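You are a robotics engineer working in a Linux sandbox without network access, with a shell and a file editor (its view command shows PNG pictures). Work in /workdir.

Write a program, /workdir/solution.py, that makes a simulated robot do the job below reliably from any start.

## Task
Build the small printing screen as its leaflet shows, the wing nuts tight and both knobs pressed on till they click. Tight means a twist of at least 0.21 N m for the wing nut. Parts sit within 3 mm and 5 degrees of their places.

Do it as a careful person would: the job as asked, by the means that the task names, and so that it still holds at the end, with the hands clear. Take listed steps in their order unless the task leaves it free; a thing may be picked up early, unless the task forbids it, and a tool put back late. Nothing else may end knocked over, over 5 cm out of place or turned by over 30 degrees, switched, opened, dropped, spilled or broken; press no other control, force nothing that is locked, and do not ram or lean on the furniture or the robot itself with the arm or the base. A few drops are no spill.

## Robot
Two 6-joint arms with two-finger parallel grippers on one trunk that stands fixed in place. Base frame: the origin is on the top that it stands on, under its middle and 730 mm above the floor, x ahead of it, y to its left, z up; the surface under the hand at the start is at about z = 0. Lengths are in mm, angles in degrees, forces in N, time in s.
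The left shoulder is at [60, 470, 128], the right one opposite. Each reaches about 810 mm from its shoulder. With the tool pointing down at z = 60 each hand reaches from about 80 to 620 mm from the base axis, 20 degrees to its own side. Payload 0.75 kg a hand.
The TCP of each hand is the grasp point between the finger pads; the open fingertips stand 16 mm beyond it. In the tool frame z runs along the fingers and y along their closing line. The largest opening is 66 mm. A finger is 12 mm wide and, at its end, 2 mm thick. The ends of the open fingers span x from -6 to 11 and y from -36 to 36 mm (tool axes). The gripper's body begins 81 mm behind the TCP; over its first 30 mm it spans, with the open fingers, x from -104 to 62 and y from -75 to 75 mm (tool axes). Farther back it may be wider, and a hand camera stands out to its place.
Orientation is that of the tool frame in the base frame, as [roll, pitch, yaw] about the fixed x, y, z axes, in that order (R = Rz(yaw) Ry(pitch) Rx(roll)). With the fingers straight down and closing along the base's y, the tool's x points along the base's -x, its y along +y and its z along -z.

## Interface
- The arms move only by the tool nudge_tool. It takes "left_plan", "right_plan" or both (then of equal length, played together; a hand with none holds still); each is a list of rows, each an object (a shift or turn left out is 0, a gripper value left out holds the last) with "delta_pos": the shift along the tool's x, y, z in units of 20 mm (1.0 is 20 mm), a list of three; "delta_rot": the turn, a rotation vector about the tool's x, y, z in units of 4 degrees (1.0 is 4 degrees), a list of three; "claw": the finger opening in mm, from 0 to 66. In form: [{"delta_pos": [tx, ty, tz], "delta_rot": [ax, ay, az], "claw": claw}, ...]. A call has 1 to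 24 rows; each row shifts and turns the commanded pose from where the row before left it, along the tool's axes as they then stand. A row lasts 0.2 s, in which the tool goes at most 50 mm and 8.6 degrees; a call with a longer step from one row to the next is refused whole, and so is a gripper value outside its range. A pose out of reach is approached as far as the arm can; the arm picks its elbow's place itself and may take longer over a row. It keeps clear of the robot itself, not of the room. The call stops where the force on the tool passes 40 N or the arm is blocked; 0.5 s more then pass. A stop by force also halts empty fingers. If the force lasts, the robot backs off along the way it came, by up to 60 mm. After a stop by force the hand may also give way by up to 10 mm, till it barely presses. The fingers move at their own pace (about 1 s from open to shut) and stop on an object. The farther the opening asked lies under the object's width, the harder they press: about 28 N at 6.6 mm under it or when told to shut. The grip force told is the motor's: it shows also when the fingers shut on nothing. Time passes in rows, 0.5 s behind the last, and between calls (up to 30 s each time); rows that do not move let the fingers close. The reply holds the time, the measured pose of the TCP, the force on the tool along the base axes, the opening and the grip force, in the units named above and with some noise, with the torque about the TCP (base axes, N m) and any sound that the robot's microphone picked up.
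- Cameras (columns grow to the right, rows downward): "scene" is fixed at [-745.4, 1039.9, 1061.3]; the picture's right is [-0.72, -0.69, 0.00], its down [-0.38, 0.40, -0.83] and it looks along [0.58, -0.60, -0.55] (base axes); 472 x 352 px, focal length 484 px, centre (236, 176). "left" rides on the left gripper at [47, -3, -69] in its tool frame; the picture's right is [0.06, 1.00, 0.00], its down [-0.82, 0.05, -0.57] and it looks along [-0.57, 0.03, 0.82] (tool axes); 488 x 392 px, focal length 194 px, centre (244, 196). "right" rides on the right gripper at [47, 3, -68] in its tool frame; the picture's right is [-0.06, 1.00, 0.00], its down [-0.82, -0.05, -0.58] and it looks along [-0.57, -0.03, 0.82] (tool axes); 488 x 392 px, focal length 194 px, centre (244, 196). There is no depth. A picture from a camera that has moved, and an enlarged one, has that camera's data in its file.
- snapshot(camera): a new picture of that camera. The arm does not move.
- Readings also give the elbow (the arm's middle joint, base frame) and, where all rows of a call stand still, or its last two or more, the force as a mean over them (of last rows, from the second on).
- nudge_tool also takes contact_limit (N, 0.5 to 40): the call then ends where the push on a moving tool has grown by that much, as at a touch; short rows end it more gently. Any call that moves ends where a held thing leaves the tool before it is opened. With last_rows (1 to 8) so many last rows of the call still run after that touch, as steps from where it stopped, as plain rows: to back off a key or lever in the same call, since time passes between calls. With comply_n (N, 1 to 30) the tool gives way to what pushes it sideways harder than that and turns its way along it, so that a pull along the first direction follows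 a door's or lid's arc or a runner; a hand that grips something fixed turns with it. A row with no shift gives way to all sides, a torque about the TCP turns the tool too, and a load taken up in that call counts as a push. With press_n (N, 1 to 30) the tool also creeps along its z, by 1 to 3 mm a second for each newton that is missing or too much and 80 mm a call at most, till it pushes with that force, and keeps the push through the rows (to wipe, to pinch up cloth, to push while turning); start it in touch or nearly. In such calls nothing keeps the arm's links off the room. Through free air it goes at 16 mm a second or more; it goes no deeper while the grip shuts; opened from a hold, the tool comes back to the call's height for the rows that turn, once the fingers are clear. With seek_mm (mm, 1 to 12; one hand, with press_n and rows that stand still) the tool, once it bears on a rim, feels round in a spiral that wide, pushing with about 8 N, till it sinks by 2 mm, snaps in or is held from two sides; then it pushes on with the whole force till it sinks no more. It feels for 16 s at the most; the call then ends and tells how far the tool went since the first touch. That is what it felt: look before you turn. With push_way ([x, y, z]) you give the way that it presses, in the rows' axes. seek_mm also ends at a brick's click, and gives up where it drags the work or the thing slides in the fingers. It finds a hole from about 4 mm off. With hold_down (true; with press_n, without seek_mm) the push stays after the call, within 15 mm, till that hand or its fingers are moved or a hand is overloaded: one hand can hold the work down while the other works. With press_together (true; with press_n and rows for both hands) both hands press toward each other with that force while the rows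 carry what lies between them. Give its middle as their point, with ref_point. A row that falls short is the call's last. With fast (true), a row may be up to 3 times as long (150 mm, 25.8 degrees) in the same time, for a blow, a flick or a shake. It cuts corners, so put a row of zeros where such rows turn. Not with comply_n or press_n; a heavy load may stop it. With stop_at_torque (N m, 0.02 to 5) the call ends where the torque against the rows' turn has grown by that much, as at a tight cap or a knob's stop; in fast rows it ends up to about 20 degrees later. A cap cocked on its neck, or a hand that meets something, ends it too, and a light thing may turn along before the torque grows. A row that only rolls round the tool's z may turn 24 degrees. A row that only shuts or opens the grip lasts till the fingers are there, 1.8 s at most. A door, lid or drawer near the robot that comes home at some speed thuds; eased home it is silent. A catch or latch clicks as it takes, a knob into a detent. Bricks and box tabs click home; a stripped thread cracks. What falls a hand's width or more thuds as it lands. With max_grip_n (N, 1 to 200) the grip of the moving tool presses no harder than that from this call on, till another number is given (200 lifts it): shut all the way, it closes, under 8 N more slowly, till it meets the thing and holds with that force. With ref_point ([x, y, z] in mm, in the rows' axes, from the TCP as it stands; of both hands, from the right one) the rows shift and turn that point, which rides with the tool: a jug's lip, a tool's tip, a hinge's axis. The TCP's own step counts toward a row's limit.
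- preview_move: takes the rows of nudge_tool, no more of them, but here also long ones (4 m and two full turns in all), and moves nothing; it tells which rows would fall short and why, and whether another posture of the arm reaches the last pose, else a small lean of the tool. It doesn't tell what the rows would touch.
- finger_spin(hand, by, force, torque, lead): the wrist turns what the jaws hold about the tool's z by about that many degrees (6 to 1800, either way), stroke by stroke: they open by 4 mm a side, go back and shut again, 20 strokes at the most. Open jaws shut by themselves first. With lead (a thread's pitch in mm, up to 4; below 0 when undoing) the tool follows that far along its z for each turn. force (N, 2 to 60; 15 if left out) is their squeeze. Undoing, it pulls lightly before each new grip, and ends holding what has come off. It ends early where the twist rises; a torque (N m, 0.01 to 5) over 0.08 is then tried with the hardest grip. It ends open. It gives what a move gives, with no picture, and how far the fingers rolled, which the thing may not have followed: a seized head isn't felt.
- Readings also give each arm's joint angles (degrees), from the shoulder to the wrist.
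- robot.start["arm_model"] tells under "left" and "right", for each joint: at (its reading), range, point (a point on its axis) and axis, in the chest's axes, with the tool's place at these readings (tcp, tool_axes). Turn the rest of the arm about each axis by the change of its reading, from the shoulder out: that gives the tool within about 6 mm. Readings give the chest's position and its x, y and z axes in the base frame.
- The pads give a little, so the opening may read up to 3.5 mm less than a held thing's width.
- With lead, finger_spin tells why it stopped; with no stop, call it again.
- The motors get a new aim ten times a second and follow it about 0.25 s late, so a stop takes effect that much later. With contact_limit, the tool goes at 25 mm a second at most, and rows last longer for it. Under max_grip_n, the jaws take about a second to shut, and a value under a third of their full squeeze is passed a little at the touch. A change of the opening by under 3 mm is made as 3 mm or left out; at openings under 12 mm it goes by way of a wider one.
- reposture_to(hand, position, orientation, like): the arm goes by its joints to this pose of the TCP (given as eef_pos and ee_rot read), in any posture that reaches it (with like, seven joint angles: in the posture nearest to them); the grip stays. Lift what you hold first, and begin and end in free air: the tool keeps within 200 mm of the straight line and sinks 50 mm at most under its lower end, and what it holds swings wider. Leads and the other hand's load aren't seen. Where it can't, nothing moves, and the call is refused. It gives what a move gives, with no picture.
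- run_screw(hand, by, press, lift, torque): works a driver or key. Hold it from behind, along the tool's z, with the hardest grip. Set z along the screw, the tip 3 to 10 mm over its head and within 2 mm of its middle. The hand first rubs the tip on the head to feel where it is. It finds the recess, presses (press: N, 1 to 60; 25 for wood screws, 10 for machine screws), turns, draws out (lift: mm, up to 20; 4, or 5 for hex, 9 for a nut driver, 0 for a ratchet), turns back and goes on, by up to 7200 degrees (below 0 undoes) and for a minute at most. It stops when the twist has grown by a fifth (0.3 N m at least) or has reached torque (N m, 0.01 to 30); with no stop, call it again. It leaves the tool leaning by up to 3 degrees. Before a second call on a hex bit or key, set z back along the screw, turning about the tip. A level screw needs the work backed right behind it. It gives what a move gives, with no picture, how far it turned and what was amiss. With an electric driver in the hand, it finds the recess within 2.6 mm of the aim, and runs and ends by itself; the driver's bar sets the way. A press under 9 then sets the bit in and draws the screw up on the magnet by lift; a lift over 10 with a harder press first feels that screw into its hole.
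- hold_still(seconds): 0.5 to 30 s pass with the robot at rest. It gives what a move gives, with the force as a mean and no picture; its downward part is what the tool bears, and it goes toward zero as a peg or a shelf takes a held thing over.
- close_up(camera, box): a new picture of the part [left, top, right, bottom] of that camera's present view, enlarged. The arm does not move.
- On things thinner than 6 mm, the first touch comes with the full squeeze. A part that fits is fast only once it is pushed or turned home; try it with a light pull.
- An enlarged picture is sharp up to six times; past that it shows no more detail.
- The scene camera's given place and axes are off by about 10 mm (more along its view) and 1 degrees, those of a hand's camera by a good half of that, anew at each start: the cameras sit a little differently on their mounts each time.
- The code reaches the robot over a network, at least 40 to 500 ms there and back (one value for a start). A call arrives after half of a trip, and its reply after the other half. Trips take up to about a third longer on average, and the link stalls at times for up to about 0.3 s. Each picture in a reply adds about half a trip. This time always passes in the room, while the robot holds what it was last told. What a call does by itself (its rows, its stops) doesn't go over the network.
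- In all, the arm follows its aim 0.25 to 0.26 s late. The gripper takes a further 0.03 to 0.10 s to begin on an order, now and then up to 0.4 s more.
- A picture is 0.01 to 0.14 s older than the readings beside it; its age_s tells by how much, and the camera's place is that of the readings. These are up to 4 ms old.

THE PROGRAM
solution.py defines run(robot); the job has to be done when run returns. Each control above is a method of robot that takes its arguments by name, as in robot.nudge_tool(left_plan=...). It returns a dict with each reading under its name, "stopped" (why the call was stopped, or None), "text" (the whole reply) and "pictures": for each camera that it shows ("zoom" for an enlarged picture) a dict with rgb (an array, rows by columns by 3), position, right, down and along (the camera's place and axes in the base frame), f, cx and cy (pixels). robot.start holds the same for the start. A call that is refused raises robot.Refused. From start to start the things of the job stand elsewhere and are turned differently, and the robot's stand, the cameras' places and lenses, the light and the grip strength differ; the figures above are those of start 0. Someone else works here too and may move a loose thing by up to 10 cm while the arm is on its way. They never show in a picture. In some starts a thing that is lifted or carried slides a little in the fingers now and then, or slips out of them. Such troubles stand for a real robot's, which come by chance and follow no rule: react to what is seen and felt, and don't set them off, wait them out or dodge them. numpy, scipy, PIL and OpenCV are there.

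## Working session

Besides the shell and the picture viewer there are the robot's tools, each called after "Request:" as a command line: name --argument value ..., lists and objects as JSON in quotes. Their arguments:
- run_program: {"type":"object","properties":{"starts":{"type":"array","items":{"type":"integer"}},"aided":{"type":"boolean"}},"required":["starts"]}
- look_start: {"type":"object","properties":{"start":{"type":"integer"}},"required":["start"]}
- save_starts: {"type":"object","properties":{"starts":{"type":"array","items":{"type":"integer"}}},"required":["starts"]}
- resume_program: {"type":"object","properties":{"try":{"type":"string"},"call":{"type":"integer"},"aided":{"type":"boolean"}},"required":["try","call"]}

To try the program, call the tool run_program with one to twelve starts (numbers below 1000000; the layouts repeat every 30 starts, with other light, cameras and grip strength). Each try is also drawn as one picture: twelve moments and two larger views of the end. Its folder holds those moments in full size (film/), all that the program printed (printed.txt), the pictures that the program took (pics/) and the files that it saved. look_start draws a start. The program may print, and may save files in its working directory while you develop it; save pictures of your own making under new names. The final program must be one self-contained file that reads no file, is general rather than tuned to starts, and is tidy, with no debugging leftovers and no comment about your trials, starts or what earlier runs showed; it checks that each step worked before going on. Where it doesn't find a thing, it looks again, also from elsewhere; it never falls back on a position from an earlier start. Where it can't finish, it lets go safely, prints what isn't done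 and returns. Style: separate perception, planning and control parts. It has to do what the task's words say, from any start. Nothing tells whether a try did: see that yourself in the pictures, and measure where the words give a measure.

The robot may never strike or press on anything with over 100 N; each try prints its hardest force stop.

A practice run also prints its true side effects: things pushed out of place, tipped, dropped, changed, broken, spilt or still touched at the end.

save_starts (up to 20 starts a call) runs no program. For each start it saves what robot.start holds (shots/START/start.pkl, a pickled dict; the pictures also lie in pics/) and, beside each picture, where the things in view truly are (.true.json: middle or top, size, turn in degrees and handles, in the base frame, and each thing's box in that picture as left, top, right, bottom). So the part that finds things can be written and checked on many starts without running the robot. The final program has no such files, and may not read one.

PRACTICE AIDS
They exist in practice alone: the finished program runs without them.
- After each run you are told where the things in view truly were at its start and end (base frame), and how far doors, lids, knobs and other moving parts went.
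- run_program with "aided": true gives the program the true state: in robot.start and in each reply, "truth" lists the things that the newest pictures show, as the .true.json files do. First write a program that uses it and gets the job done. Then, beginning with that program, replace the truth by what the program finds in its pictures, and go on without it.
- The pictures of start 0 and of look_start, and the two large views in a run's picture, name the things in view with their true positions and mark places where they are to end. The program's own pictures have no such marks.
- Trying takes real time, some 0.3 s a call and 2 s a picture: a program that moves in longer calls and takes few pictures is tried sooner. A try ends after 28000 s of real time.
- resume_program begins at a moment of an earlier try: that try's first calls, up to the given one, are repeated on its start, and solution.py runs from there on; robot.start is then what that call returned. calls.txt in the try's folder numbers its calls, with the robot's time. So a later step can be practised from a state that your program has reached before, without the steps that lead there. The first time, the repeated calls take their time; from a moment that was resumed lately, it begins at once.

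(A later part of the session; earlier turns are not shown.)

```bash
cd /workdir; cat src/e_map.py src/e_stock.py src/f_paths.py
```

```text
# ======================================================================================
# Perception: the table seen from above
# ======================================================================================

CELL = 2.0
GRID = np.stack(np.meshgrid(np.arange(-40, 760, CELL), np.arange(-820, 760, CELL), indexing="ij"), -1)


def cells_of(X):
    """Row and column of the map's cells under these points."""
    cells = np.round((np.asarray(X)[..., :2] - GRID[0, 0]) / CELL).astype(int)
    return tuple(np.moveaxis(np.clip(cells, 0, np.array(GRID.shape[:2]) - 1), -1, 0))


def cells_under(T, half_x, half_y):
    mask = np.zeros(GRID.shape[:2], np.uint8)
    corners = (apply(T, flat(rectangle(half_x, half_y), 0))[:, :2] - GRID[0, 0]) / CELL
    return cv2.fillConvexPoly(mask, np.round(corners[:, ::-1]).astype(np.int32), 1) > 0


def distances(mask):
    """How far (mm) each cell is from the mask."""
    return CELL * np.minimum(cv2.distanceTransform((~mask).astype(np.uint8), cv2.DIST_L2, 5), 1e3)


def grown(mask, margin):
    return distances(mask) <= margin


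def opened(mask, width):
    """The parts of a mask that are at least this wide."""
    return grown(distances(~mask) > width / 2, width / 2)


def filled(mask):
    outlines, _ = cv2.findContours(mask.astype(np.uint8), cv2.RETR_EXTERNAL, cv2.CHAIN_APPROX_NONE)
    return cv2.drawContours(np.zeros(mask.shape, np.uint8), outlines, -1, 1, -1) > 0


def tints(picture):
    """Redness, blueness and brightness (all as logarithms) of each pixel; NaN where a finger is."""
    light = np.log(cv2.GaussianBlur(picture.rgb.astype(np.float32), (0, 0), 0.7) + 4)
    tint = np.dstack([light[..., 0] - light[..., 1], light[..., 2] - light[..., 1], light[..., 1]])
    coarse = np.ones(picture.size[::-1] // 4)
    rays = np.c_[(4 * pixels_of(coarse) - picture.centre) / picture.f, np.ones(coarse.size)]
    hidden = picture.hidden(apply(picture.camera, 150 * rays)).reshape(coarse.shape).astype(np.uint8)
    tint[cv2.resize(cv2.dilate(hidden, np.ones((3, 3))), tuple(picture.size)) > 0] = np.nan
    return tint


def table_tint(pictures):
    """The table's redness and blueness: the commonest in these pictures."""
    values = np.concatenate([tints(picture)[::3, ::3, :2].reshape(-1, 2) for picture in pictures])
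    middle = np.nanmedian(values, axis=0)
    for _ in range(4):
        middle = values[np.linalg.norm(values - middle, axis=1) < 0.06].mean(0)
    return middle


def is_wood(red, blue):
    return (red - blue > 0.2) & (red > 0.09) & (red + blue > -0.2)


class TableMap:
    """Tints, less the table's own, of the plane at height z as most of the pictures show it."""

    def __init__(self, pictures, z=7.0):
        X = np.dstack([GRID, np.full(GRID.shape[:2], z)])
        layers = []
        for picture in pictures:
            tint = tints(picture)
            tint[..., :2] -= picture.table_tint
            bare = np.linalg.norm(tint[..., :2], axis=2) < 0.07
            tint[..., 2] -= np.median(tint[..., 2][bare]) if bare.any() else np.nanmedian(tint[..., 2])
            uv = picture.project(X).astype(np.float32) - 0.5
            layer = cv2.remap(tint, uv[..., 0], uv[..., 1], cv2.INTER_LINEAR, borderValue=(np.nan,) * 3)
            layer[unit(picture.camera[:3, 3] - X)[..., 2] < 0.5] = np.nan
            layers.append(layer)
        layers = np.array(layers)
        wooden = is_wood(layers[..., 0], layers[..., 1]).sum(0)
        layers.sort(axis=0)
        count = np.isfinite(layers).sum(0, keepdims=True)
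        middle = sum(np.take_along_axis(layers, np.maximum(k, 0), 0)[0] for k in ((count - 1) // 2, count // 2)) / 2
        self.seen = count[0, ..., 0] > 0
        self.red, self.blue, self.light = np.moveaxis(np.nan_to_num(middle), 2, 0)
        self.wood = is_wood(self.red, self.blue)
        self.solid_wood = wooden > 0.82 * count[0, ..., 0]
        self.bare = self.seen & (np.hypot(self.red, self.blue) < 0.1)

    def board(self, known):
        """The cells of the washers' rest: wood outside the known cells that is much wider than a bar."""
        wood = filled(self.wood & ~known)
        return grown(opened(wood, 84), 24) & wood

    def strips(self, known):
        """Pose and length of each straight wooden strip outside the known cells."""
        found, wood = [], self.solid_wood & ~known
        for _ in range(8):
            labels, stats = cv2.connectedComponentsWithStats(opened(wood, 12).astype(np.uint8))[1:3]
            if len(stats) < 2 or stats[1:, -1].max() * CELL ** 2 < 1800:
                break
            X = GRID[labels == 1 + stats[1:, -1].argmax()]
            angles = np.radians(np.arange(0, 180, 1.5))
            across = X @ [-np.sin(angles), np.cos(angles)]
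            lines = [(np.convolve(np.bincount(((a - a.min()) / CELL).astype(int)), np.hanning(19), "same"), a)
                     for a in across.T]
            k = int(np.argmax([votes.max() for votes, _ in lines]))
            votes, a = lines[k]
            T = flat_pose(*X[np.abs(a - a.min() - CELL * (votes.argmax() + 0.5)) < 16].mean(0), np.degrees(angles[k]))
            steps = np.arange(-270, 271, CELL)
            axis = sum((self.wood & ~known)[cells_of(apply(T, np.c_[steps, 0 * steps + y, steps]))] for y in (-6, 0, 6))
            ends = np.r_[steps[0], steps[np.convolve(axis, np.ones(3), "same") < 3], steps[-1]]
            low, high = ends[ends <= 0].max(), ends[ends >= 0].min()
            found.append((T @ shift(x=(low + high) / 2), high - low - 2 * CELL))
            wood = wood & ~cells_under(found[-1][0], (high - low) / 2 + 6, 21)
        return found

    def spots(self, known):
        """Place and brightness of the grey or black spots outside the known cells, the clearest first."""
        def above_surroundings(values, scale):
            coded = np.clip(128 + values * scale, 0, 255).astype(np.uint8)
            return values - (cv2.medianBlur(coded, 35) - 128.0) / scale
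        light = above_surroundings(self.light, 80)
        grey = np.minimum(above_surroundings(self.blue, 400), self.blue + 0.12 * cv2.blur(self.wood * 1.0, (25, 25)))
        mark = np.clip(grey / 0.08 - 0.25, 0, 1) * (self.red > -0.1)
        mark = np.minimum(mark + np.clip(-light / 0.2 - 1.7, 0, 1) * ~grown(self.wood, 10), 1) * (self.seen & ~known)
        strength = cv2.GaussianBlur(mark, (0, 0), 4) - cv2.GaussianBlur(mark, (0, 0), 12)
        peaks = (strength == cv2.dilate(strength, np.ones((13, 13)))) & (strength > 0.25)
        shade = cv2.GaussianBlur(mark * light, (0, 0), 4) / (cv2.GaussianBlur(mark, (0, 0), 4) + 1e-6)
        return [(GRID[peaks][k], shade[peaks][k]) for k in np.argsort(-strength[peaks])]
# ======================================================================================
# Perception: telling the parts apart and taking stock
# ======================================================================================


def best_fit(pictures, model, starts, spread, search, blockers=()):
    """Tries all starts roughly and goes on with the few best."""
    def merit(fit):
        return fit.quality * min(1.0, fit.count / 60)
    rough = [(fit_model(pictures, model, T, spread, search[:-2], T, blockers), T) for T in starts]
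    rough = sorted(rough, key=lambda tried: -merit(tried[0]))[:3]
    return max((fit_model(pictures, model, fit.pose, spread, search[-3:], T, blockers) for fit, T in rough), key=merit)


def bar_from_strip(pictures, T, length):
    """The bar that a wooden strip on the map is, or None."""
    pictures = sorted(pictures, key=lambda p: norm(p.camera[:3, 3] - T[:3, 3]) + 1e3 * ~p.shows(T[None, :3, 3], 20)[0])[:3]
    fits = []
    for kind in BARS:
        spare = kind.size[0] - length
        if -45 < spare < 110:
            play = max(abs(spare) / 2, 8)
            starts = [T @ shift(x=way * play) @ stance for way in (-1, 0, 1) for stance in kind.stances]
            fit = best_fit(pictures, kind.model, starts, (0.5, 0.5, 4, 8, 8, 1), (7, 5, 3, 2, 1.5))
            upside_down = 0.04 * (tilt_of(fit.pose) > 20)
            fits.append((fit.quality - upside_down - 0.002 * abs(spare), kind, fit.pose))
    quality, kind, T = max(fits, key=lambda fit: fit[0], default=(0, None, None))
    return Part(kind, T) if quality > 0.33 else None


def small_part_at(picture, p, floor, likely, blockers=()):
    """The small part that an enlarged picture shows near p, or None; the likely kind is tried first."""
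    fits = []
    for kind in sorted(SMALL_PARTS, key=lambda kind: kind is not likely):
        if fits and fits[0][0].quality > 0.7:
            break
        starts = []
        for stance in kind.stances:
            round_about = kind is not NUT and abs(stance[2, 2]) > 0.5
            period = 1 if round_about else 180 if abs(stance[2, 2]) > 0.5 else 360
            starts += [flat_pose(p[0], p[1], yaw, floor) @ stance for yaw in range(0, period, 30)]
        fits.append((best_fit([picture], kind.model, starts, (3, 3, 30, 10, 10, 2), (7, 5, 3, 1.5, 0.8, 0.4), blockers), kind))
    note('fits', *[f'{kind.name} {fit.quality:.2f}' for fit, kind in fits])
    fit, kind = max(fits, key=lambda found: found[0].quality + 0.05 * (found[1] is likely))
    return Part(kind, fit.pose) if fit.quality > 0.55 else None


def cells_of_part(part, margin):
    foot, half_x, half_y, _ = part.blocks()[0]
    return cells_under(foot, half_x + margin, half_y + margin)


def large_patches(mask, area):
    labels, stats = cv2.connectedComponentsWithStats(mask.astype(np.uint8))[1:3]
    return mask & (stats[labels, -1] * CELL ** 2 > area)


def rough_part(scene, p, shade):
    """A small part as far as the map tells: dark ones are knobs, those on the rest are washers."""
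    floor = scene.floor_under(p)
    kind = KNOB if shade < -0.42 else WASHER if floor == RAIL_TOP else NUT
    return Part(kind, shift(p[0], p[1], floor), seen=False)


def find_panel_again(scene, pictures):
    """Follows the panel where it has been moved."""
    model = scene.assembly()[0]
    fits = [find_panel(picture, scene.panel, model) for picture in sorted(pictures, key=lambda p: -int(stencil_mask(p).sum()))[:3]]
    best = max((fit for fit in fits if fit), key=lambda fit: fit.quality, default=None)
    note('panel again', [fit and round(fit.quality, 2) for fit in fits], best and pose_error(best.pose, scene.panel))
    scene.move_panel(levelled(best.pose if best else scene.panel, 0))


def survey_table(scene, room, pictures):
    """Fills in the scene and the room's limits from pictures of the whole table."""
    find_panel_again(scene, pictures)
    table = TableMap(pictures)
    panel = cells_under(scene.panel, 136, 106)
    board = table.board(grown(panel, 8))
    if board.any():
        middle, (a, b), angle = cv2.minAreaRect(GRID[board].astype(np.float32))
        scene.rest = flat_pose(*middle, angle + 90 * (b > a))
    bulky = opened(table.seen & ~table.bare & ~table.wood & ~panel & ~board, 44)
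    frame = [cells_of_part(bar, 10) for bar in scene.mounted() if bar.kind in BARS]
    strips = table.strips(np.any([grown(bulky, 6), grown(board, 4)] + frame, axis=0))
    bars = [bar_from_strip(pictures, T, length) for T, length in strips]
    scene.parts = scene.mounted() + [bar for bar in bars if bar]
    known = panel | grown(board, 4)
    for bar in scene.parts:
        known |= cells_of_part(bar, 12)
    fixed = bulky | large_patches(grown(opened(table.seen & ~table.bare & ~known, 8), 3), 2600)
    room.take_limits(fixed)
    scene.elbow_room = distances(fixed | board | ~table.seen)
    scene.parts += [rough_part(scene, p, shade) for p, shade in table.spots(known & ~board | grown(fixed, 8))
                    if room.on_table(p)]
# ======================================================================================
# Planning: reach and ways
# ======================================================================================

TIP = np.array([(0.0, 0.0, FINGERTIP)])


def eased(count):
    """Shares of a way, one for each row, with shorter steps at both ends."""
    steps = np.r_[0.5, np.ones(count - 1), 0.35, 0.15] if count > 1 else np.array([0.6, 0.3, 0.1])
    return np.cumsum(steps) / steps.sum()


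def swing_path(side, q0, q1, step=40.0):
    """Joint angles on a way by the joints, raised where the fingertips would dip under both ends."""
    probe = [forward(side, q) for q in np.linspace(q0, q1, 9)]
    moves = np.abs([pose_error(b, a) for a, b in zip(probe, probe[1:])])
    count = 8 * max(np.linalg.norm(moves[:, :3], axis=1).max() / step, np.linalg.norm(moves[:, 3:], axis=1).max() / 7.3)
    path = []
    for t in eased(int(count) + 1):
        q = q0 + t * (q1 - q0)
        T = forward(side, q)
        dip = probe[0][2, 3] + t * (probe[-1][2, 3] - probe[0][2, 3]) - T[2, 3]
        q[1] -= np.degrees(max(dip, 0) / max(radius_of(side, T[:3, 3]), 150))
        path.append(q)
    return path


class Room:
    """What hands and arms must keep off: the table, the robot's trunk, the leaflet and the side wall."""

    HAND = np.array([(x, y, z) for x in (-104, 62) for y in (-75, 75) for z in (-81, -112)]
                    + [(95, y, z) for y in (-25, 25) for z in (-80, -125)], float)

    def __init__(self):
        self.wall = -575.0
        self.leaflet = (-220.0, 280.0, 550.0)
        self.clutter = np.zeros(GRID.shape[:2], bool)
        self.joint_offsets = {side: np.zeros(6) for side in SHOULDER}

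    def take_limits(self, fixed):
        """Reads the places of the wall, the leaflet and other people's things from the map of fixed things."""
        x, y = GRID[:, 0, 0], GRID[0, :, 1]
        self.clutter = grown(fixed & (y > 300), 10)
        walled = (fixed[(x > 250) & (x < 550)].mean(0) > 0.5) & (y < -500)
        self.wall = y[walled].max() + 4 if walled.any() else y[0]
        labels = cv2.connectedComponents(opened(fixed, 20).astype(np.uint8))[1]
        ahead = labels[x > 560][:, np.abs(y) < 300]
        if ahead.any():
            X = GRID[labels == np.bincount(ahead[ahead > 0]).argmax()]
            foot = X[X[:, 0] < X[:, 0].min() + 70]
            self.leaflet = (foot[:, 1].min(), foot[:, 1].max(), X[:, 0].min())

    def on_table(self, p):
        """Whether a point lies on the part of the table that the arms work on."""
        return p[0] > 40 and self.wall + 8 < p[1] < 560 and min(radius_of(side, p) for side in SHOULDER) < 690

    def over_clutter(self, X):
        return bool(self.clutter[cells_of(X[X[:, 2] < 165])].any())

    def clearance(self, side, q, load=TIP):
        """How far the arm and its load (points in the tool's frame) stay from all that."""
        T, points, _ = chain(side, q)
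        hand, load = apply(T, self.HAND), apply(T, load)
        shoulder_back = SHOULDER[side] + rot_z(q[0]) @ rot_y(q[1]) @ (-25, 0, 320)

        def from_trunk(X):
            return np.hypot(X[:, 0] + 94, np.maximum(np.abs(X[:, 1]) - 183, 0)).min() - 94
        X = np.vstack([hand, load, points[3] + (40, 0, 0)])
        right, left, front = self.leaflet
        leaflet = np.max([X[:, 1] - left - 10, right - 10 - X[:, 1], front + 0.5 * X[:, 2] - X[:, 0], X[:, 2] - 290], axis=0)
        return min(hand[:, 2].min() - 4, leaflet.min(),
                   from_trunk(np.linspace(points[2], points[3], 12)) - 126,
                   from_trunk(apply(T, [(-60, 0, -173), (18, 0, -119)])) - 90,
                   hand[:, 1].min() - self.wall - 8, points[3, 1] - self.wall - 60,
                   shoulder_back[1] - self.wall - 15, load[:, 1].min() - self.wall, from_trunk(load),
                   np.linalg.norm(load[:, :2] - SHOULDER[side][:2], axis=1).min() - 85)

    def posture(self, side, tool, margin=7.0):
        """The joint angles for a pose that the arm can take freely, else None."""
        q = solve_joints(side, tool)
        free = q is not None and within_limits(q - self.joint_offsets[side], margin) and self.clearance(side, q) > margin
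        return q if free else None

    def reachable(self, side, tool, margin=7.0):
        return self.posture(side, tool, margin) is not None

    def route(self, side, q0, q1, load, step):
        """Joint angles on the clearest of a few ways, straight by the joints or by a folded posture; else None."""
        folded = solve_joints(side, from_shoulder(side, 35, 340, 200))
        first, second = (np.r_[folded[:5], q[5]] for q in (q0, q1))
        offsets, ways = self.joint_offsets[side], []
        needed = min(0, *(self.clearance(side, q + offsets, load) for q in (q0, q1))) - 5
        for stops in ([q0, q1], [q0, first, second, q1]):
            path = [q for a, b in zip(stops, stops[1:]) for q in swing_path(side, a, b, step)]
            if min(self.clearance(side, q + offsets, load) for q in path) > needed:
                ways.append((sum(self.over_clutter(apply(forward(side, q + offsets), load)) for q in path), path))
                if ways[-1][0] == 0:
                    break
        return min(ways, key=lambda way: way[0])[1] if ways else None


def from_shoulder(side, azimuth, radius, z, turn=0.0, lean=0.0):
    """A tool pose by its bearing (toward the other arm) and distance from the shoulder."""
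    azimuth *= -1 if side == "left" else 1
    p = SHOULDER[side] * (1, 1, 0) + rot_z(azimuth) @ (radius, 0, z)
    return tool_pose(p, azimuth + turn, lean)


def bearing(side, p):
    return heading(np.asarray(p)[:2] - SHOULDER[side][:2])


def radius_of(side, p):
    return norm(np.asarray(p)[:2] - SHOULDER[side][:2])


def panel_views(room, side, centre, count=9):
    """Tool poses that show the panel from postures as unlike as may be."""
    options = []
    for turn, lean, bank, distance in itertools.product(range(-150, 151, 50), (-35, -15, 0, 20), (-22, 0, 22), (150, 230)):
        outward = bearing(side, centre)
        R = rot_z(outward) @ rot_y(lean) @ rot_x(bank) @ tool_pose((0, 0, 0), turn)[:3, :3]
        T = pose(R, centre - R @ (47 - 0.13 * (distance + 69), 0, distance))
        if T[2, 3] > 115 and room.reachable(side, T, 12) and apply(T, Room.HAND)[:, 2].min() > 150:
            options.append((solve_joints(side, T), T, distance))
    if not options:
        return []
    scale = np.array([10, 20, 25, 30, 25, 90])
    chosen = [min(options, key=lambda o: abs(o[0][5]) + abs(o[0][3]) + abs(o[0][4] - 65) - o[2])]
    while len(chosen) < min(count, len(options)):
        chosen.append(max(options, key=lambda o: min(norm((o[0] - c[0]) / scale) for c in chosen)))
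    tour = [chosen.pop(0)]
    while chosen:
        tour.append(chosen.pop(int(np.argmin([np.abs(c[0] - tour[-1][0]).sum() for c in chosen]))))
    return [T for _, T, _ in tour]
```

```bash
cd /workdir; cat src/g_grips.py src/g_plan.py
```

```text
# ======================================================================================
# Planning: how to take a part
# ======================================================================================

CARRY_HEIGHT = 62.0
LEANS = (0, 12, -12, 22, -22, 32, -32, 40)
PAD_OUTLINE = np.array([(-15.6, 0, -24.7), (-1.2, 0, 15.3), (8.6, 0, 15.6), (16.2, 0, -24.4)])
HAND_SKIN = np.array([(x, y, z) for x in np.linspace(-104, 62, 8) for y in np.linspace(-75, 75, 7) for z in (-81, -112)]
                     + [(x, y, z) for x, z in ((65, -70), (88, -78)) for y in (-22, 0, 22)], float)


@functools.lru_cache(maxsize=64)
def finger_skin(opening):
    """Points on the fingers' inner and outer edges, the tips' first."""
    points = []
    for back in (0, 6, 12, 18, 26, 36, 50):
        for x in (-1.2 - 0.36 * back, PAD_MIDDLE, 8.6 + 0.19 * back):
            points += [(x, way * (opening / 2 + y), FINGERTIP - back) for way in (1, -1) for y in (0, 1.6 + 0.47 * back)]
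    return np.array(points)


def fingertips(opening):
    return finger_skin(opening)[:12]


def pinch(point, yaw, lean, low):
    """The tool's pose with its lowest corner at height `low` and the point midway across the pads."""
    outline = apply(tool_pose((0, 0, 0), 0, lean), PAD_OUTLINE)
    k = outline[:, 2].argmin()
    height = outline[k, 2] + max(point[2] - low, 2.0)
    across = [np.interp(height, edge[:, 2], edge[:, 0]) for edge in (outline[k:], outline[k::-1])]
    return tool_pose((point[0], point[1], low) - rot_z(yaw) @ (np.mean(across), 0, outline[k, 2]), yaw, lean)


def turned_about(point, R):
    return pose(R, point - R @ point)


class Grip:
    """A way to take a part: the part's pose in the tool's frame, its width there, and the opening before.

    A grip that is `only_to_shift` is not good enough for mounting; with `touch` the tips go down to the floor.
    """

    def __init__(self, held, width, cost, only_to_shift=False, touch=False):
        self.held, self.width, self.opening, self.cost = held, width, width + 12, cost
        self.only_to_shift, self.touch = only_to_shift, touch

    def tool_for(self, T):
        return T @ inverse(self.held)


def squared(kind, held):
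    """A part's pose in the tool's frame once the pads have centred it and, if it has flats, squared it up."""
    middle = apply(held, kind.middle)
    if kind in BARS:
        face = max((held[:3, 1], held[:3, 2]), key=lambda axis: abs(axis[1]))
        held = turned_about(middle, rot_of(np.degrees(np.cross(face * np.sign(face[1]), (0, 1, 0))))) @ held
    return shift(y=-middle[1]) @ held


def bar_grips(T, floor):
    width, grips = 28 if abs(T[2, 2]) > 0.7 else 20, []
    for flip, offset in itertools.product((0, 180), (0, 20, -20, 40, -40, 60, -60)):
        point = apply(T, (offset, 0, 10))
        low = max(point[2] - 6.5, floor + 3.5)
        for lean in LEANS:
            tool = pinch(point, yaw_of(T) + flip, lean, low)
            grips.append(Grip(inverse(tool) @ T, width, 0.4 * abs(lean) + 0.008 * offset ** 2, abs(offset) > 40))
        for bank in (-24, -14, 14, 24):
            tool = turned_about(point, rot_of(bank * T[:3, 0])) @ pinch(point, yaw_of(T) + flip, 0, low)
            tool = shift(z=low - 2 - apply(tool, fingertips(width + 15))[:, 2].min()) @ tool
            grips.append(Grip(inverse(tool) @ T, width + 3, 40 + abs(bank) + 0.008 * offset ** 2, True))
    return grips


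def nut_grips(T, floor):
    """By the tips of its wings; upright, also with the nut on the wrist's axis, so that it can be turned."""
    tips, upright, grips = apply(T, WING_TIPS), tilt_of(T) < 20, []
    point = np.r_[tips.mean(0)[:2], tips[:, 2].min()]
    low = max(point[2] - (9.5 if upright else 6), floor - 0.5)
    for flip, lean in itertools.product((90, -90), LEANS):
        spins = upright and lean == 0
        tool = pinch(point, yaw_of(T) + flip, lean, low) @ shift(x=2.5 * spins)
        grips.append(Grip(inverse(tool) @ T, 33, 0.3 * abs(lean), not spins, low < floor))
    return grips


def round_grips(T, point, low, width, yaws, touch=False):
    return [Grip(inverse(pinch(point, yaw, lean, low)) @ T, width, 0.4 * abs(lean), touch=touch)
            for yaw, lean in itertools.product(yaws, LEANS)]


def grips_of(part, floor, rest=None):
    """All the ways to take a part as it rests now; a washer on a rail is taken across the rail."""
    kind, T, all_round = part.kind, part.pose, range(0, 360, 30)
    if kind in BARS:
        return bar_grips(T, floor)
    if kind is NUT:
        return nut_grips(T, floor)
    if kind is KNOB:
        head = apply(T, (0, 0, 23))
        yaws = all_round if abs(T[2, 2]) > 0.8 else heading(T[:3, 2]) + np.array([0, 180])
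        return round_grips(T, head, max(head[2] - 9, floor + 2), 28, yaws)
    if floor == RAIL_TOP and T[2, 3] > RAIL_TOP - 4:
        return round_grips(T, part.middle, T[2, 3] - 2.5, 22, yaw_of(rest) + np.array([0, 180]))
    return round_grips(T, part.middle, T[2, 3] - 0.5, 22, all_round, True)


def strain(room, side, tool, rise=CARRY_HEIGHT):
    """How awkward it is to come down to a pose from `rise` above it; infinite where that can't be done."""
    q = room.posture(side, tool, 3)
    if q is None or not room.reachable(side, shift(z=rise) @ tool, 3):
        return np.inf
    return 0.2 * max(60 - q[2], 0) + 0.03 * abs(q[5]) + 0.03 * abs(q[3]) + 0.3 * max(30 - q[4], 0)


def crowding(room, tool, opening, blocks):
    """A cost for fingers or hand that come near other things; infinite where they would touch."""
    hand = apply(tool, HAND_SKIN)
    gap = min(gap_to_blocks(apply(tool, finger_skin(opening)), blocks), gap_to_blocks(hand[hand[:, 2] < 70], blocks) - 3)
    return np.inf if gap < 1 else 2.0 * max(7 - gap, 0) + 25 * room.over_clutter(hand)


def viewing_pose(room, side, p, height):
    """The cost and the tool's pose for the easiest look down on a point with the hand's camera."""
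    options = []
    for turn, lean in itertools.product((0, 45, -45, 90, -90, 135, -135, 180), (0, 15, -15, 30, 42)):
        tool = tool_pose(p, bearing(side, p) + turn, lean)
        tool = tool @ shift(-12, 0, (height - p[2]) / tool[2, 2])
        options.append((strain(room, side, tool, 15) + 0.3 * abs(lean) + 0.02 * abs(turn), tool))
    return min(options, key=lambda option: option[0])
# ======================================================================================
# Planning: which arm brings which part where
# ======================================================================================

SPOTS = np.array(list(itertools.product(range(170, 540, 20), range(-470, 480, 20))), float)
STATIONS = list(itertools.product(range(290, 380, 10), range(-80, 81, 20), range(0, 360, 10)))
UP = np.array([0.0, 0.0, 1.0])


def other(side):
    return "left" if side == "right" else "right"


def turns_of(kind):
    """The turns about the upright axis that leave a part as good as it was."""
    return [pose(rot_z(yaw)) for yaw in range(0, 360, 180 if kind in BARS else 30)]


def with_up(up):
    """An orientation in which this direction of a part points upward."""
    axis = np.cross(up, UP)
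    return rot_of(np.degrees(np.arccos(np.clip(up[2], -1, 1))) * (unit(axis) if norm(axis) > 1e-6 else np.eye(3)[0]))


def settled_poses(part, turn_over):
    """(cost, pose when let go, pose at rest) for setting a part down as it lay, or a quarter turn nearer upright."""
    kind, now = part.kind, part.pose[2, :3]
    if part.upright or not turn_over:
        T = kind.resting(with_up(UP if part.upright else now))
        return [(0.0, T, T)]
    poses = []
    for target in [UP] if now[2] > -0.7 else [np.array([0.0, way, 0.0]) for way in (1, -1)]:
        toward = unit(np.cross(target, now))
        for tilt in np.linspace(0, kind.topple if target is UP else 35, 4):
            poses.append((0.7 * tilt, kind.resting(with_up(rot_of(tilt * toward) @ target)), kind.resting(with_up(target))))
    return poses


class Transfer:
    """One arm takes a part with a grip and lets it go at a goal: a seat, or a spot where it comes to rest."""

    def __init__(self, side, part, grip, cost, goal, seat=None, at_rest=None):
        self.side, self.part, self.grip, self.cost = side, part, grip, cost
        self.goal, self.seat, self.at_rest = goal, seat, at_rest


def cheapest(options):
    return min((option for option in options if option), key=lambda option: option.cost, default=None)


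class Planner:
    def __init__(self, scene, room):
        self.scene, self.room = scene, room
        self.failed_poses, self.spin_cache = [], {}

    def effort(self, side, tool, opening, blocks):
        """The cost of bringing the open fingers to a pose."""
        cost = strain(self.room, side, tool)
        return cost if cost == np.inf else cost + crowding(self.room, tool, opening, blocks)

    def usable_grips(self, side, part, ignoring=None):
        """The grips that this arm can take, with their costs, the cheapest first."""
        scene, usable = self.scene, []
        blocks = scene.blocks([part, ignoring])
        floor = min(scene.floor_under(part.middle, [part, ignoring]), part.kind.model.lowest(part.pose) + 4)
        blocks = [block for block in blocks if block[3] > floor + 1]
        for grip in grips_of(part, floor, scene.rest):
            tool = grip.tool_for(part.pose)
            failures = sum(norm(pose_error(tool, failed)) < 9 for failed in self.failed_poses)
            usable.append((grip.cost + 15 * failures + self.effort(side, tool, grip.opening, blocks), grip))
        return sorted((pair for pair in usable if pair[0] < np.inf), key=lambda pair: pair[0])

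    def can_spin(self, side, p):
        """Whether this arm can turn its upright hand all round over a point."""
        key = (side, round(p[0] / 4), round(p[1] / 4))
        if key not in self.spin_cache:
            self.spin_cache[key] = all(
                self.room.reachable(side, tool_pose((4 * key[1], 4 * key[2], z), bearing(side, p) + turn), 4)
                for z in (43, 90) for turn in (0, -75, 75, -150, 150))
        return self.spin_cache[key]

    def seat_effort(self, side, kind, grip, goal, blocks):
        tool = grip.tool_for(goal)
        if grip.only_to_shift or kind is NUT and not self.can_spin(side, goal[:3, 3]):
            return np.inf
        q = solve_joints(side, tool)
        room_to_turn = 0.2 * abs(q[5] + 125) if kind is NUT and q is not None else 0
        return self.effort(side, shift(z=4) @ tool, grip.opening, blocks) + room_to_turn

    def to_seat(self, side, part, grips):
        """The cheapest way for this arm to bring a part straight to an open seat, or None."""
        scene, kind, best = self.scene, part.kind, None
        blocks = [block for block in scene.blocks([part]) if block[3] > kind.seats[0][2, 3] + 1]
        for (grip_cost, grip), seat, turn in itertools.product(grips, scene.open_seats(kind), turns_of(kind)):
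            if best and grip_cost >= best.cost:
                break
            goal = scene.seat_pose(kind, seat) @ turn
            cost = grip_cost + self.seat_effort(side, kind, grip, goal, blocks)
            if cost < (best.cost if best else np.inf):
                best = Transfer(side, part, grip, cost, goal, seat)
        return best

    def mounting_grips(self, side, kind, panel, seats):
        """The grips of an upright part with which this arm can reach one of these seats, the cheapest first."""
        grips, known = [], {}
        for grip in grips_of(Part(kind, np.eye(4)), 0.0):
            key = round(grip.held[0, 2], 2)
            if kind not in (WASHER, KNOB) or key not in known:
                known[key] = min((self.seat_effort(side, kind, grip, panel @ kind.seats[seat] @ turn, [])
                                  for seat in seats for turn in turns_of(kind)), default=np.inf)
            grips.append((grip.cost + known[key], grip))
        return sorted((pair for pair in grips if pair[0] < np.inf), key=lambda pair: pair[0])

    def free_places(self, part, spots, reserved):
        """For each spot with room for the part: its place on the floor there, and the yaws that fit."""
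        scene = self.scene
        taken = np.zeros(GRID.shape[:2], bool) if reserved is None else reserved.copy()
        for foot, half_x, half_y, _ in scene.blocks([part]):
            taken |= cells_under(foot, half_x, half_y)
        space = np.minimum(scene.elbow_room, distances(taken))
        on_panel = cells_under(*panel_block(scene.panel)[:3])
        inside, outside = distances(~on_panel), distances(on_panel)
        half = part.kind.size[0] / 2 - 12 if part.kind in BARS else 0.0
        for spot in spots:
            floor = PANEL_TOP * on_panel[cells_of(spot)]
            yaws = []
            for yaw in range(0, 360, 15 if part.kind in BARS else 30):
                axis = spot + np.linspace(-half, half, 13)[:, None] * rot_z(yaw)[:2, 0]
                level = inside[cells_of(axis[4:9])].min() > 20 if floor else outside[cells_of(axis)].min() > 24
                if level and space[cells_of(axis)].min() > (24 if part.kind in BARS else 36):
                    yaws.append(yaw)
            if yaws:
                yield spot, floor, yaws

    def to_spot(self, side, part, grips, spots, turn_over=False, onward=None, reserved=None, enough=6):
        """The cheapest way to set a part down at one of the first few spots that will do, or None.

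        `onward` tells the cost of going on from a pose at rest.
        """
        blocks, poses = self.scene.blocks([part]), settled_poses(part, turn_over)
        grips, best = distinct(grips, part), None
        for spot, floor, yaws in itertools.islice(self.free_places(part, spots, reserved), 80 if grips else 0):
            before = best
            for yaw, (pose_cost, let_go, at_rest) in itertools.product(yaws, poses):
                place = flat_pose(*spot, yaw, floor)
                for grip_cost, grip in grips:
                    limit = (best.cost if best else np.inf) - pose_cost - grip_cost
                    if limit <= 0:
                        break
                    cost = self.effort(side, grip.tool_for(place @ let_go), grip.opening, blocks)
                    if cost < limit:
                        cost += onward(place @ at_rest) if onward else 0
                        if cost < limit:
                            best = Transfer(side, part, grip, pose_cost + grip_cost + cost, place @ let_go, None, place @ at_rest)
                        break
            enough -= bool(before or best)
            if enough <= 0:
                break
        return best

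    def handy_spots(self, side, part, near=0.15):
        """Spots well within this arm's reach, the easiest and nearest first."""
        sweet = from_shoulder(side, 32, 370, 0)[:2, 3]
        cost = np.linalg.norm(SPOTS - sweet, axis=1) + near * np.linalg.norm(SPOTS - part.middle[:2], axis=1)
        return SPOTS[np.argsort(cost)]

    def shared_spots(self, giver):
        """Spots that both arms may reach, the easiest first; the one who takes over needs the straighter hand."""
        radii = [np.linalg.norm(SPOTS - SHOULDER[side][:2], axis=1) for side in (giver, other(giver))]
        cost = np.maximum(radii[0] - 20, radii[1]) + 2 * np.maximum(250 - SPOTS[:, 0], 0)
        return SPOTS[np.argsort(cost)][np.sort(cost) < 680]

    def onward_to_seat(self, side, part):
        """A function that tells what it costs this arm to mount a part like this one from a pose."""
        scene, kind = self.scene, part.kind
        grips, blocks = self.mounting_grips(side, kind, scene.panel, scene.open_seats(kind)), scene.blocks([part])

        def onward(T):
            costs = (cost + self.effort(side, grip.tool_for(T), grip.opening, blocks) for cost, grip in grips)
            return min(itertools.islice((cost for cost in costs if cost < np.inf), 4), default=np.inf)
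        return onward if grips else None

    def turning_over(self, side, part, grips):
        """The way to stand a part up, else to lay it where it can be stood up."""
        def onward(T):
            laid = Part(part.kind, T)
            self.scene.parts.remove(part)
            way = self.to_spot(side, laid, self.usable_grips(side, laid), [laid.middle[:2]], True)
            self.scene.parts.append(part)
            return 60 + way.cost if way else np.inf
        spots = self.handy_spots(side, part)
        return (self.to_spot(side, part, grips, spots, True)
                or self.to_spot(side, part, grips, spots, False, onward, enough=1))

    def next_transfer(self, kind):
        """The next move that brings a loose part of this kind nearer to an open seat, or None."""
        options = [(side, part, self.usable_grips(side, part))
                   for part in self.scene.loose(kind) if part.seen_closely for side in SHOULDER]
        options = sorted((option for option in options if option[2]), key=lambda option: option[2][0][0])
        upright = [option for option in options if option[1].upright]
        best = cheapest(self.to_seat(*option) for option in upright)
        for same_arm, (side, part, grips) in itertools.product((True, False), upright):
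            onward = None if best else self.onward_to_seat(side if same_arm else other(side), part)
            if onward:
                spots = self.handy_spots(side, part) if same_arm else self.shared_spots(side)
                best = self.to_spot(side, part, grips, spots, False, onward)
        for side, part, grips in options:
            if not best and not part.upright:
                best = self.turning_over(side, part, grips)
        for side, part, grips in upright:
            if not best and (grips[0][0] > 25 or grips[0][1].only_to_shift):
                best = self.to_spot(side, part, grips, self.handy_spots(side, part))
        return best

    def clearing(self, part, reserved):
        """The way to put a part down outside the reserved cells, or None."""
        ways = []
        for side in SHOULDER:
            grips, spots = self.usable_grips(side, part), self.handy_spots(side, part)
            ways.append(self.to_spot(side, part, grips, spots, True, reserved=reserved)
                        or self.to_spot(side, part, grips, spots, reserved=reserved))
        return cheapest(ways)

    def in_the_way(self, kind, seat):
        """The loose parts that lie on a seat."""
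        blocks = Part(kind, self.scene.seat_pose(kind, seat)).blocks()[:1]
        return [part for part in self.scene.loose() if gap_to_blocks(part.outline(), blocks) < -1]

    def steadying_pose(self, side, panel, stud_place, blocks=()):
        """Where this arm's shut fingers can press on the frame, well clear of a hand that turns on that stud."""
        points = [(x, y) for x in (-75, -25, 25, 75) for y in (86, -86)] + [(x, y) for x in (116, -116) for y in (43, -43)]
        options = []
        for p, turn, lean in itertools.product(apply(panel, flat(points, FRAME_TOP)), (0, 35, -35), (12, 28)):
            tool = pinch(p, bearing(side, p) + turn, lean, FRAME_TOP)
            body = apply(tool, np.vstack([Room.HAND, (0, 0, -HAND)]))
            apart = np.linalg.norm(body[:, :2] - stud_place[:2], axis=1).min()
            own_side = (body[-1, 1] - stud_place[1]) * np.sign(SHOULDER[side][1])
            if apart > 155 and own_side > 130 and norm(p[:2] - stud_place[:2]) > 150:
                cost = self.effort(side, shift(z=8) @ tool, 0, blocks) + 0.2 * max(230 - apart, 0) + 0.2 * lean
                options.append((cost, tool))
        cost, tool = min(options, key=lambda option: option[0], default=(np.inf, None))
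        return tool if cost < np.inf else None

    def pressing_pose(self, knob):
        """The arm and the pose that can best press a knob down with the shut fingertips."""
        top, options = apply(knob.pose, (0, 0, KNOB.size[2])), []
        for side, turn, lean in itertools.product(SHOULDER, (0, 45, -45), (0, 12, -12, 25)):
            tool = pinch(top, bearing(side, top) + turn, lean, top[2])
            options.append((strain(self.room, side, tool) + abs(lean), side, tool))
        return min(options, key=lambda option: option[0])[1:]

    def turning_arm(self, panel, seat, spare=0.0):
        """The arm that can turn a nut on this seat while the other one holds the frame, or None."""
        p = (panel @ NUT.seats[seat])[:3, 3]
        for side in sorted(SHOULDER, key=lambda side: radius_of(side, p)):
            if all(self.can_spin(side, p[:2] + spare * step) for step in rectangle(0.7, 0.7)):
                if spare or self.steadying_pose(other(side), panel, p) is not None:
                    return side
        return None

    def workable(self, panel, kinds):
        """Whether all that is left to do for these kinds can be done with the panel at this pose."""
        scene = self.scene
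        if NUT in kinds and not all(self.turning_arm(panel, seat) for seat in scene.unfinished_seats(NUT)):
            return False
        return all(any(self.mounting_grips(side, kind, panel, [seat]) for side in SHOULDER)
                   for kind in kinds if kind is not NUT for seat in scene.unfinished_seats(kind))

    def panel_shift(self):
        """The way to pull the panel by a bar to a workable place: the pull, the parts in the way, the cells swept."""
        scene, options = self.scene, []
        outlines = [(part, part.outline()) for part in scene.loose()]
        edge = flat([(x, y) for x in np.linspace(-130, 130, 9) for y in np.linspace(-100, 100, 7)], 0)
        for x, y, yaw in STATIONS:
            goal = flat_pose(x, y, yaw)
            turn = abs(wrap(yaw - yaw_of(scene.panel)))
            if turn <= 90 and all(self.turning_arm(goal, seat, 14) for seat in scene.unfinished_seats(NUT)):
                way = [blend(scene.panel, goal, t) for t in np.linspace(0.1, 1, 10)]
                if min(scene.elbow_room[cells_of(apply(T, edge))].min() for T in way[2:]) > 6:
                    blocks = [panel_block(T) for T in way]
                    hit = [part for part, outline in outlines if gap_to_blocks(outline, blocks) < 5]
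                    cost = 60 * len(hit) + 0.2 * norm(goal[:2, 3] - scene.panel[:2, 3]) + 0.3 * turn + 0.2 * abs(y)
                    options.append((cost, way, hit))
        handles = [(cost, side, bar, grip) for side in SHOULDER for bar in scene.mounted() if bar.kind in BARS
                   for cost, grip in self.usable_grips(side, bar) if not grip.only_to_shift]
        handles.sort(key=lambda handle: handle[0])
        for _, way, hit in sorted(options, key=lambda option: option[0])[:40]:
            moves = [T @ inverse(scene.panel) for T in way]
            pulls = (Transfer(side, bar, grip, cost, way[-1]) for cost, side, bar, grip in handles
                     if all(strain(self.room, side, move @ grip.tool_for(bar.pose)) < np.inf for move in moves[::-3]))
            pull = next(pulls, None)
            if pull and self.workable(way[-1], LEAFLET_ORDER):
                swept = np.any([cells_under(T, 130, 100) for T in [scene.panel] + way], axis=0)
                return pull, hit, swept
        return None


def distinct(grips, part):
    """The best few grips; of those that differ only by the turn about a round part, the cheapest."""
    if part.kind in (WASHER, KNOB) and part.upright:
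        grips = list({round(grip.held[0, 2], 1): (cost, grip) for cost, grip in grips[::-1]}.values())
    return sorted(grips, key=lambda pair: pair[0])[:24]
```

```bash
cd /workdir; cat dev/build.py dev/wrap.py dev/t_resume.py dev/n.sh dev/ks.py dev/ed.py dev/rp.py; ls runs/041_start0 | head -30; ls runs/041_start0/pics | head; head -30 runs/041_start0/calls.txt | cut -c1-200
```

```text
import sys,glob,base64,os,re
parts=sorted(glob.glob('/workdir/src/*.py'))
extra=[a for a in sys.argv[1:] if a.endswith('.py')]
txt='\n\n'.join(open(p).read().rstrip('\n')+'\n' for p in parts)
open('/workdir/dev/sol.py','w').write(txt+'\n\ndef note(*a): pass\ndef keep(*a): pass\ndef checkpoint(*a): pass\n')
for a in sys.argv[1:]:
    if a.endswith('.bin'):
        n=int(os.path.basename(a).split('_')[1]); print('resume',a.split('/')[-2],'call',n)
        txt+=f"\nCALL0={n}\nSTATE={base64.b64encode(open(a,'rb').read())!r}\n"
for e in extra: txt+='\n\n'+open(e).read()
if 'final' in sys.argv:
    txt=''.join(l for l in txt.splitlines(True) if not re.match(r'\s*(note|keep|checkpoint)\(',l))
if 'lib' not in sys.argv: open('/workdir/solution.py','w').write(txt)
import pickle as _pk, traceback as _tb, io as _io, base64 as _b64, zlib as _zl
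class _Proxy:
    def __init__(s,r): s._r=r; s.start=r.start; s.Refused=r.Refused; s.log=[]; s.f=open('replies.txt','w'); s.n=globals().get('CALL0',0); s.truth={}; s.clock=0
    def __getattr__(s,name):
        fn=getattr(s._r,name)
        def call(**kw):
            try: r=fn(**kw)
            except s._r.Refused as e:
                s.n+=1; s.f.write(f"{s.n} {name} REFUSED {e}\n"); raise
            s.n+=1; s.log.append((name,kw,{k:v for k,v in r.items() if k!='pictures'})); s.clock=r.get('clock') or getattr(s,'clock',0)
            if name not in('snapshot','close_up','preview_move'):
                keep=[l for l in r['text'].split('\n') if not any(l.startswith(p) for p in ('left_','right_','chest','clock'))]
                side='left' if 'left_plan' in kw or kw.get('hand')=='left' else 'right'
                s.f.write(f"{s.n} {name[:5]} {side[0]} t={r.get('clock')} n={len(kw.get(side+'_plan',[]))} { {k:v for k,v in kw.items() if 'plan' not in k and k not in ('like','hand')} or ''} p={r.get(side+'_eef_pos')} F={r.get(side+'_contact_force')} M={r.get(side+'_moment')} gap={r.get(side+'_finger_gap')} {r.get(side+'_finger_force')} {[l[:300] for l in keep if 'allow a turn' not in l and not l.startswith('truth')] or ''}\n"); s.f.flush()
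            return r
        return call
class _P(_pk.Pickler):
    def persistent_id(s,o):
        if isinstance(o,_Proxy): return 'robot'
        if isinstance(o,Kind): return 'kind:'+o.name
        if isinstance(o,type) and globals().get(o.__name__) is o and o.__module__==Kind.__module__: return 'class:'+o.__name__
class _U(_pk.Unpickler):
    def persistent_load(s,k):
        if k=='robot': return globals().get('PROXY')
        if k.startswith('kind:'): return [x for x in LEAFLET_ORDER if x.name==k[5:]][0]
        return globals()[k[6:]]
def _plain(o):
    if isinstance(o,_Proxy): return ('@robot',)
    if isinstance(o,Kind): return ('@kind',o.name)
    if id(o) in _memo: return ('@ref',id(o))
    if type(o).__name__ in globals() and hasattr(o,'__dict__') and not isinstance(o,np.ndarray):
        _memo.add(id(o)); return ('@obj',type(o).__name__,id(o),{k:_plain(v) for k,v in o.__dict__.items()})
    if isinstance(o,dict): return {k:_plain(v) for k,v in o.items() if k not in('truth','text','arm_model')}
    if isinstance(o,list): return [_plain(v) for v in o]
    if isinstance(o,tuple) and any(hasattr(v,'__dict__') and not isinstance(v,np.ndarray) for v in o): raise TypeError(o)
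    if isinstance(o,np.ndarray) and o.size>50000 and o.dtype==np.float32: return np.round(o).astype(np.int16)
    return o
def _build(o):
    if isinstance(o,tuple) and o and isinstance(o[0],str):
        if o[0]=='@robot': return globals().get('PROXY')
        if o[0]=='@kind': return [x for x in LEAFLET_ORDER if x.name==o[1]][0]
        if o[0]=='@ref': return _objs[o[1]]
        if o[0]=='@obj':
            x=object.__new__(globals()[o[1]]); _objs[o[2]]=x; x.__dict__.update({k:_build(v) for k,v in o[3].items()}); return x
    if isinstance(o,dict): return {k:_build(v) for k,v in o.items()}
    if isinstance(o,list): return [_build(v) for v in o]
    return o
_objs={}
def checkpoint(job,name=''):
    globals()['_memo']=set()
    open(f'ck_{PROXY.n:04d}_{name}.bin','wb').write(_zl.compress(_pk.dumps(_plain(job))))
def restored(data=None):
    return _build(_pk.loads(_zl.decompress(data or _b64.b64decode(STATE))))
def note(*a):
    np.set_printoptions(precision=1,suppress=True,linewidth=200)
    PROXY.f.write('# '+' '.join(str(round(float(x),2)) if isinstance(x,(float,np.floating)) else str(x) for x in a)+'\n'); PROXY.f.flush()
def keep(name,picture,*items):
    img=(255*(picture.rgb[...,::-1]/255.)**.8).astype(np.uint8)
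    for j,(m,T) in enumerate(items):
        X,al,w=edge_samples(picture,m,T,(),150)
        for p in picture.project(apply(T,X)): cv2.circle(img,tuple(int(round((v-.5)*16)) for v in p),12,[(0,0,255),(255,0,255),(0,255,255),(255,80,0)][j%4],-1,cv2.LINE_AA,4)
    cv2.putText(img,f'{PROXY.n} {name}',(3,14),0,.5,(0,255,255)); cv2.imwrite(f'k_{PROXY.n:04d}_{name}.jpg',img)
    _pk.dump((picture.camera,picture.tool if hasattr(picture,'tool') else None,[T for m,T in items]),open(f'k_{PROXY.n:04d}_{name}.pkl','wb'))
_run=globals().get('run')
def run(robot):
    P=_Proxy(robot); globals()['PROXY']=P
    try: _run(P)
    except Exception: print(_tb.format_exc()[-700:]); P.f.write(_tb.format_exc())
    finally: _pk.dump(P.log,open('calls.pkl','wb'))
def run(robot):
    job=restored(); job.build()
#!/bin/bash
# notes of a run with the number of the last call
awk '/^[0-9]/{n=$1} /^#/{$1=""; print n $0} /^(Trace|  File|[A-Za-z]*Error)/{print}' /workdir/runs/$1*/replies.txt | sed 's/  */ /g; s/\[ /[/g; s/ \]/]/g; s/\.\([] ]\)/\1/g' | awk -v a=${2:-0} -v b=${3:-99999} '$1+0>=a && $1+0<=b || $1+0==0' | cut -c1-${4:-260}
import sys,glob,cv2,numpy as np
run=sys.argv[1]; lo=int(sys.argv[2]) if len(sys.argv)>2 else 0; hi=int(sys.argv[3]) if len(sys.argv)>3 else 99999
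pat=sys.argv[4] if len(sys.argv)>4 else ''
fs=[f for f in sorted(glob.glob(f'/workdir/runs/{run}*/k_*{pat}*.jpg')) if lo<=int(f.split('/k_')[1][:4])<=hi]
ims=[cv2.resize(cv2.imread(f),(488,392)) for f in fs][:20]; cols=min(len(ims),3 if len(ims)<=6 else 4 if len(ims)<=12 else 5)
S=np.zeros((392*((len(ims)+cols-1)//cols),488*cols,3),np.uint8)
for k,i in enumerate(ims): S[k//cols*392:k//cols*392+392,k%cols*488:k%cols*488+488]=i
s=min(1,1400/S.shape[1]); cv2.imwrite('/workdir/pics/m.png',cv2.resize(S,None,fx=s,fy=s,interpolation=cv2.INTER_AREA)); print(len(fs))
import re,sys
def sub(path,old,new,count=1):
    p='/workdir/src/'+path; s=open(p).read()
    assert s.count(old)>=1,(path,old[:60]); assert count==0 or s.count(old)==count,(path,old[:60],s.count(old))
    open(p,'w').write(s.replace(old,new))
def method(path,name,new):
    """replace a def (with decorator) by new text ('' deletes)"""
    p='/workdir/src/'+path; s=open(p).read()
    m=list(re.finditer(r'^( *)(@\w+.*\n *)?def '+name+r'\(',s,re.M)); assert len(m)==1,(name,len(m)); m=m[0]
    ind=len(m.group(1)); e=re.compile(r'\n\n+(?= {0,%d}[^ \n])'%ind).search(s,m.end())
    end=e.start()+1 if e else len(s)
    if new: s=s[:m.start()]+new.strip('\n')+'\n'+s[end:]
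    else: s=s[:m.start()]+s[e.end():] if e and (ind==0 or s[e.end()]==' ') else s[:m.start()].rstrip('\n')+'\n'+s[end:]
    open(p,'w').write(s)
from dv import *
import sol, functools
exec(open('/workdir/dev/wrap.py').read().split('def checkpoint')[0]+'''
def restored(data): return _build(_pk.loads(_zl.decompress(data)))''',sol.__dict__)
def folder(run): return sorted(glob.glob(f'/workdir/runs/{run}*'))[0]
@functools.lru_cache(None)
def calls(run):
    L=pickle.load(open(folder(run)+'/calls.pkl','rb')); out={}; n=None
    refused=[int(l.split()[0]) for l in open(folder(run)+'/replies.txt') if 'REFUSED' in l[:40]]
    first=[l.split() for l in open(folder(run)+'/replies.txt') if l[0].isdigit()][0]
    n=int(first[0])-1-[k for k,c in enumerate(L) if c[0] not in('snapshot','close_up','preview_move')][0]
    for c in L:
        n+=1
        while n in refused: n+=1
        out[n]=c
    return out
def job_at(run,n):
    cks=sorted(glob.glob(folder(run)+'/ck_*.bin')); ok=[c for c in cks if int(c.split('ck_')[1][:4])<=n]
    return sol.restored(open((ok or cks[:1])[-1],'rb').read())
def pic(run,n,job=None):
    job=job or job_at(run,n); C=calls(run); name,kw,_=C[n]; side=kw['camera']; arm=job.hands[side].arm
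    k=max(m for m in C if m<n and side+'_finger_gap' in C[m][2]); arm.take(C[k][2])
    f=glob.glob(folder(run)+f'/pics/{n:03d}_*.png')[0]
    return arm.picture_of(load(f))
def kept(run,n,name): return pickle.load(open(folder(run)+f'/k_{n:04d}_{name}.pkl','rb'))
def kept_list(run,name): return sorted(int(f.split('/k_')[1][:4]) for f in glob.glob(folder(run)+f'/k_*_{name}.pkl'))
calls.pkl
calls.txt
ck_0146_longbar.bin
ck_0314_longbar.bin
ck_0461_longbar.bin
ck_0495_longbar.bin
ck_0533_shortbar.bin
ck_0576_shortbar.bin
ck_0603_shortbar.bin
ck_0644_washer.bin
ck_0648_washer.bin
ck_0652_washer.bin
ck_0656_washer.bin
ck_0660_washer.bin
ck_0686_washer.bin
ck_0712_washer.bin
ck_0872_washer.bin
ck_0880_washer.bin
ck_0884_washer.bin
ck_0933_washer.bin
ck_0991_wingnut.bin
ck_0999_wingnut.bin
ck_1003_wingnut.bin
ck_1007_wingnut.bin
ck_1011_wingnut.bin
ck_1033_wingnut.bin
ck_1037_wingnut.bin
ck_1065_wingnut.bin
ck_1181_wingnut.bin
ck_1281_wingnut.bin
000_left.json
000_left.png
000_right.json
000_right.png
000_scene.json
000_scene.png
009_zoom.json
009_zoom.png
014_left.json
014_left.png
1 0.9 s reposture_to
2 1.0 s preview_move
3 3.2 s nudge_tool
4 4.0 s reposture_to
5 4.1 s preview_move
6 6.9 s nudge_tool
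7 8.3 s nudge_tool
8 8.4 s close_up
9 10.0 s nudge_tool
10 10.2 s preview_move
11 13.6 s nudge_tool
12 13.7 s snapshot
13 14.0 s preview_move
14 18.0 s nudge_tool
15 18.1 s snapshot
16 18.5 s preview_move
17 22.4 s nudge_tool
18 22.5 s snapshot
19 23.0 s preview_move
20 27.2 s nudge_tool
21 27.3 s snapshot
22 27.7 s preview_move
23 30.5 s nudge_tool
24 30.6 s snapshot
25 30.9 s preview_move
26 33.1 s nudge_tool
27 33.2 s snapshot
28 33.6 s preview_move
29 36.4 s nudge_tool
30 36.5 s snapshot
```

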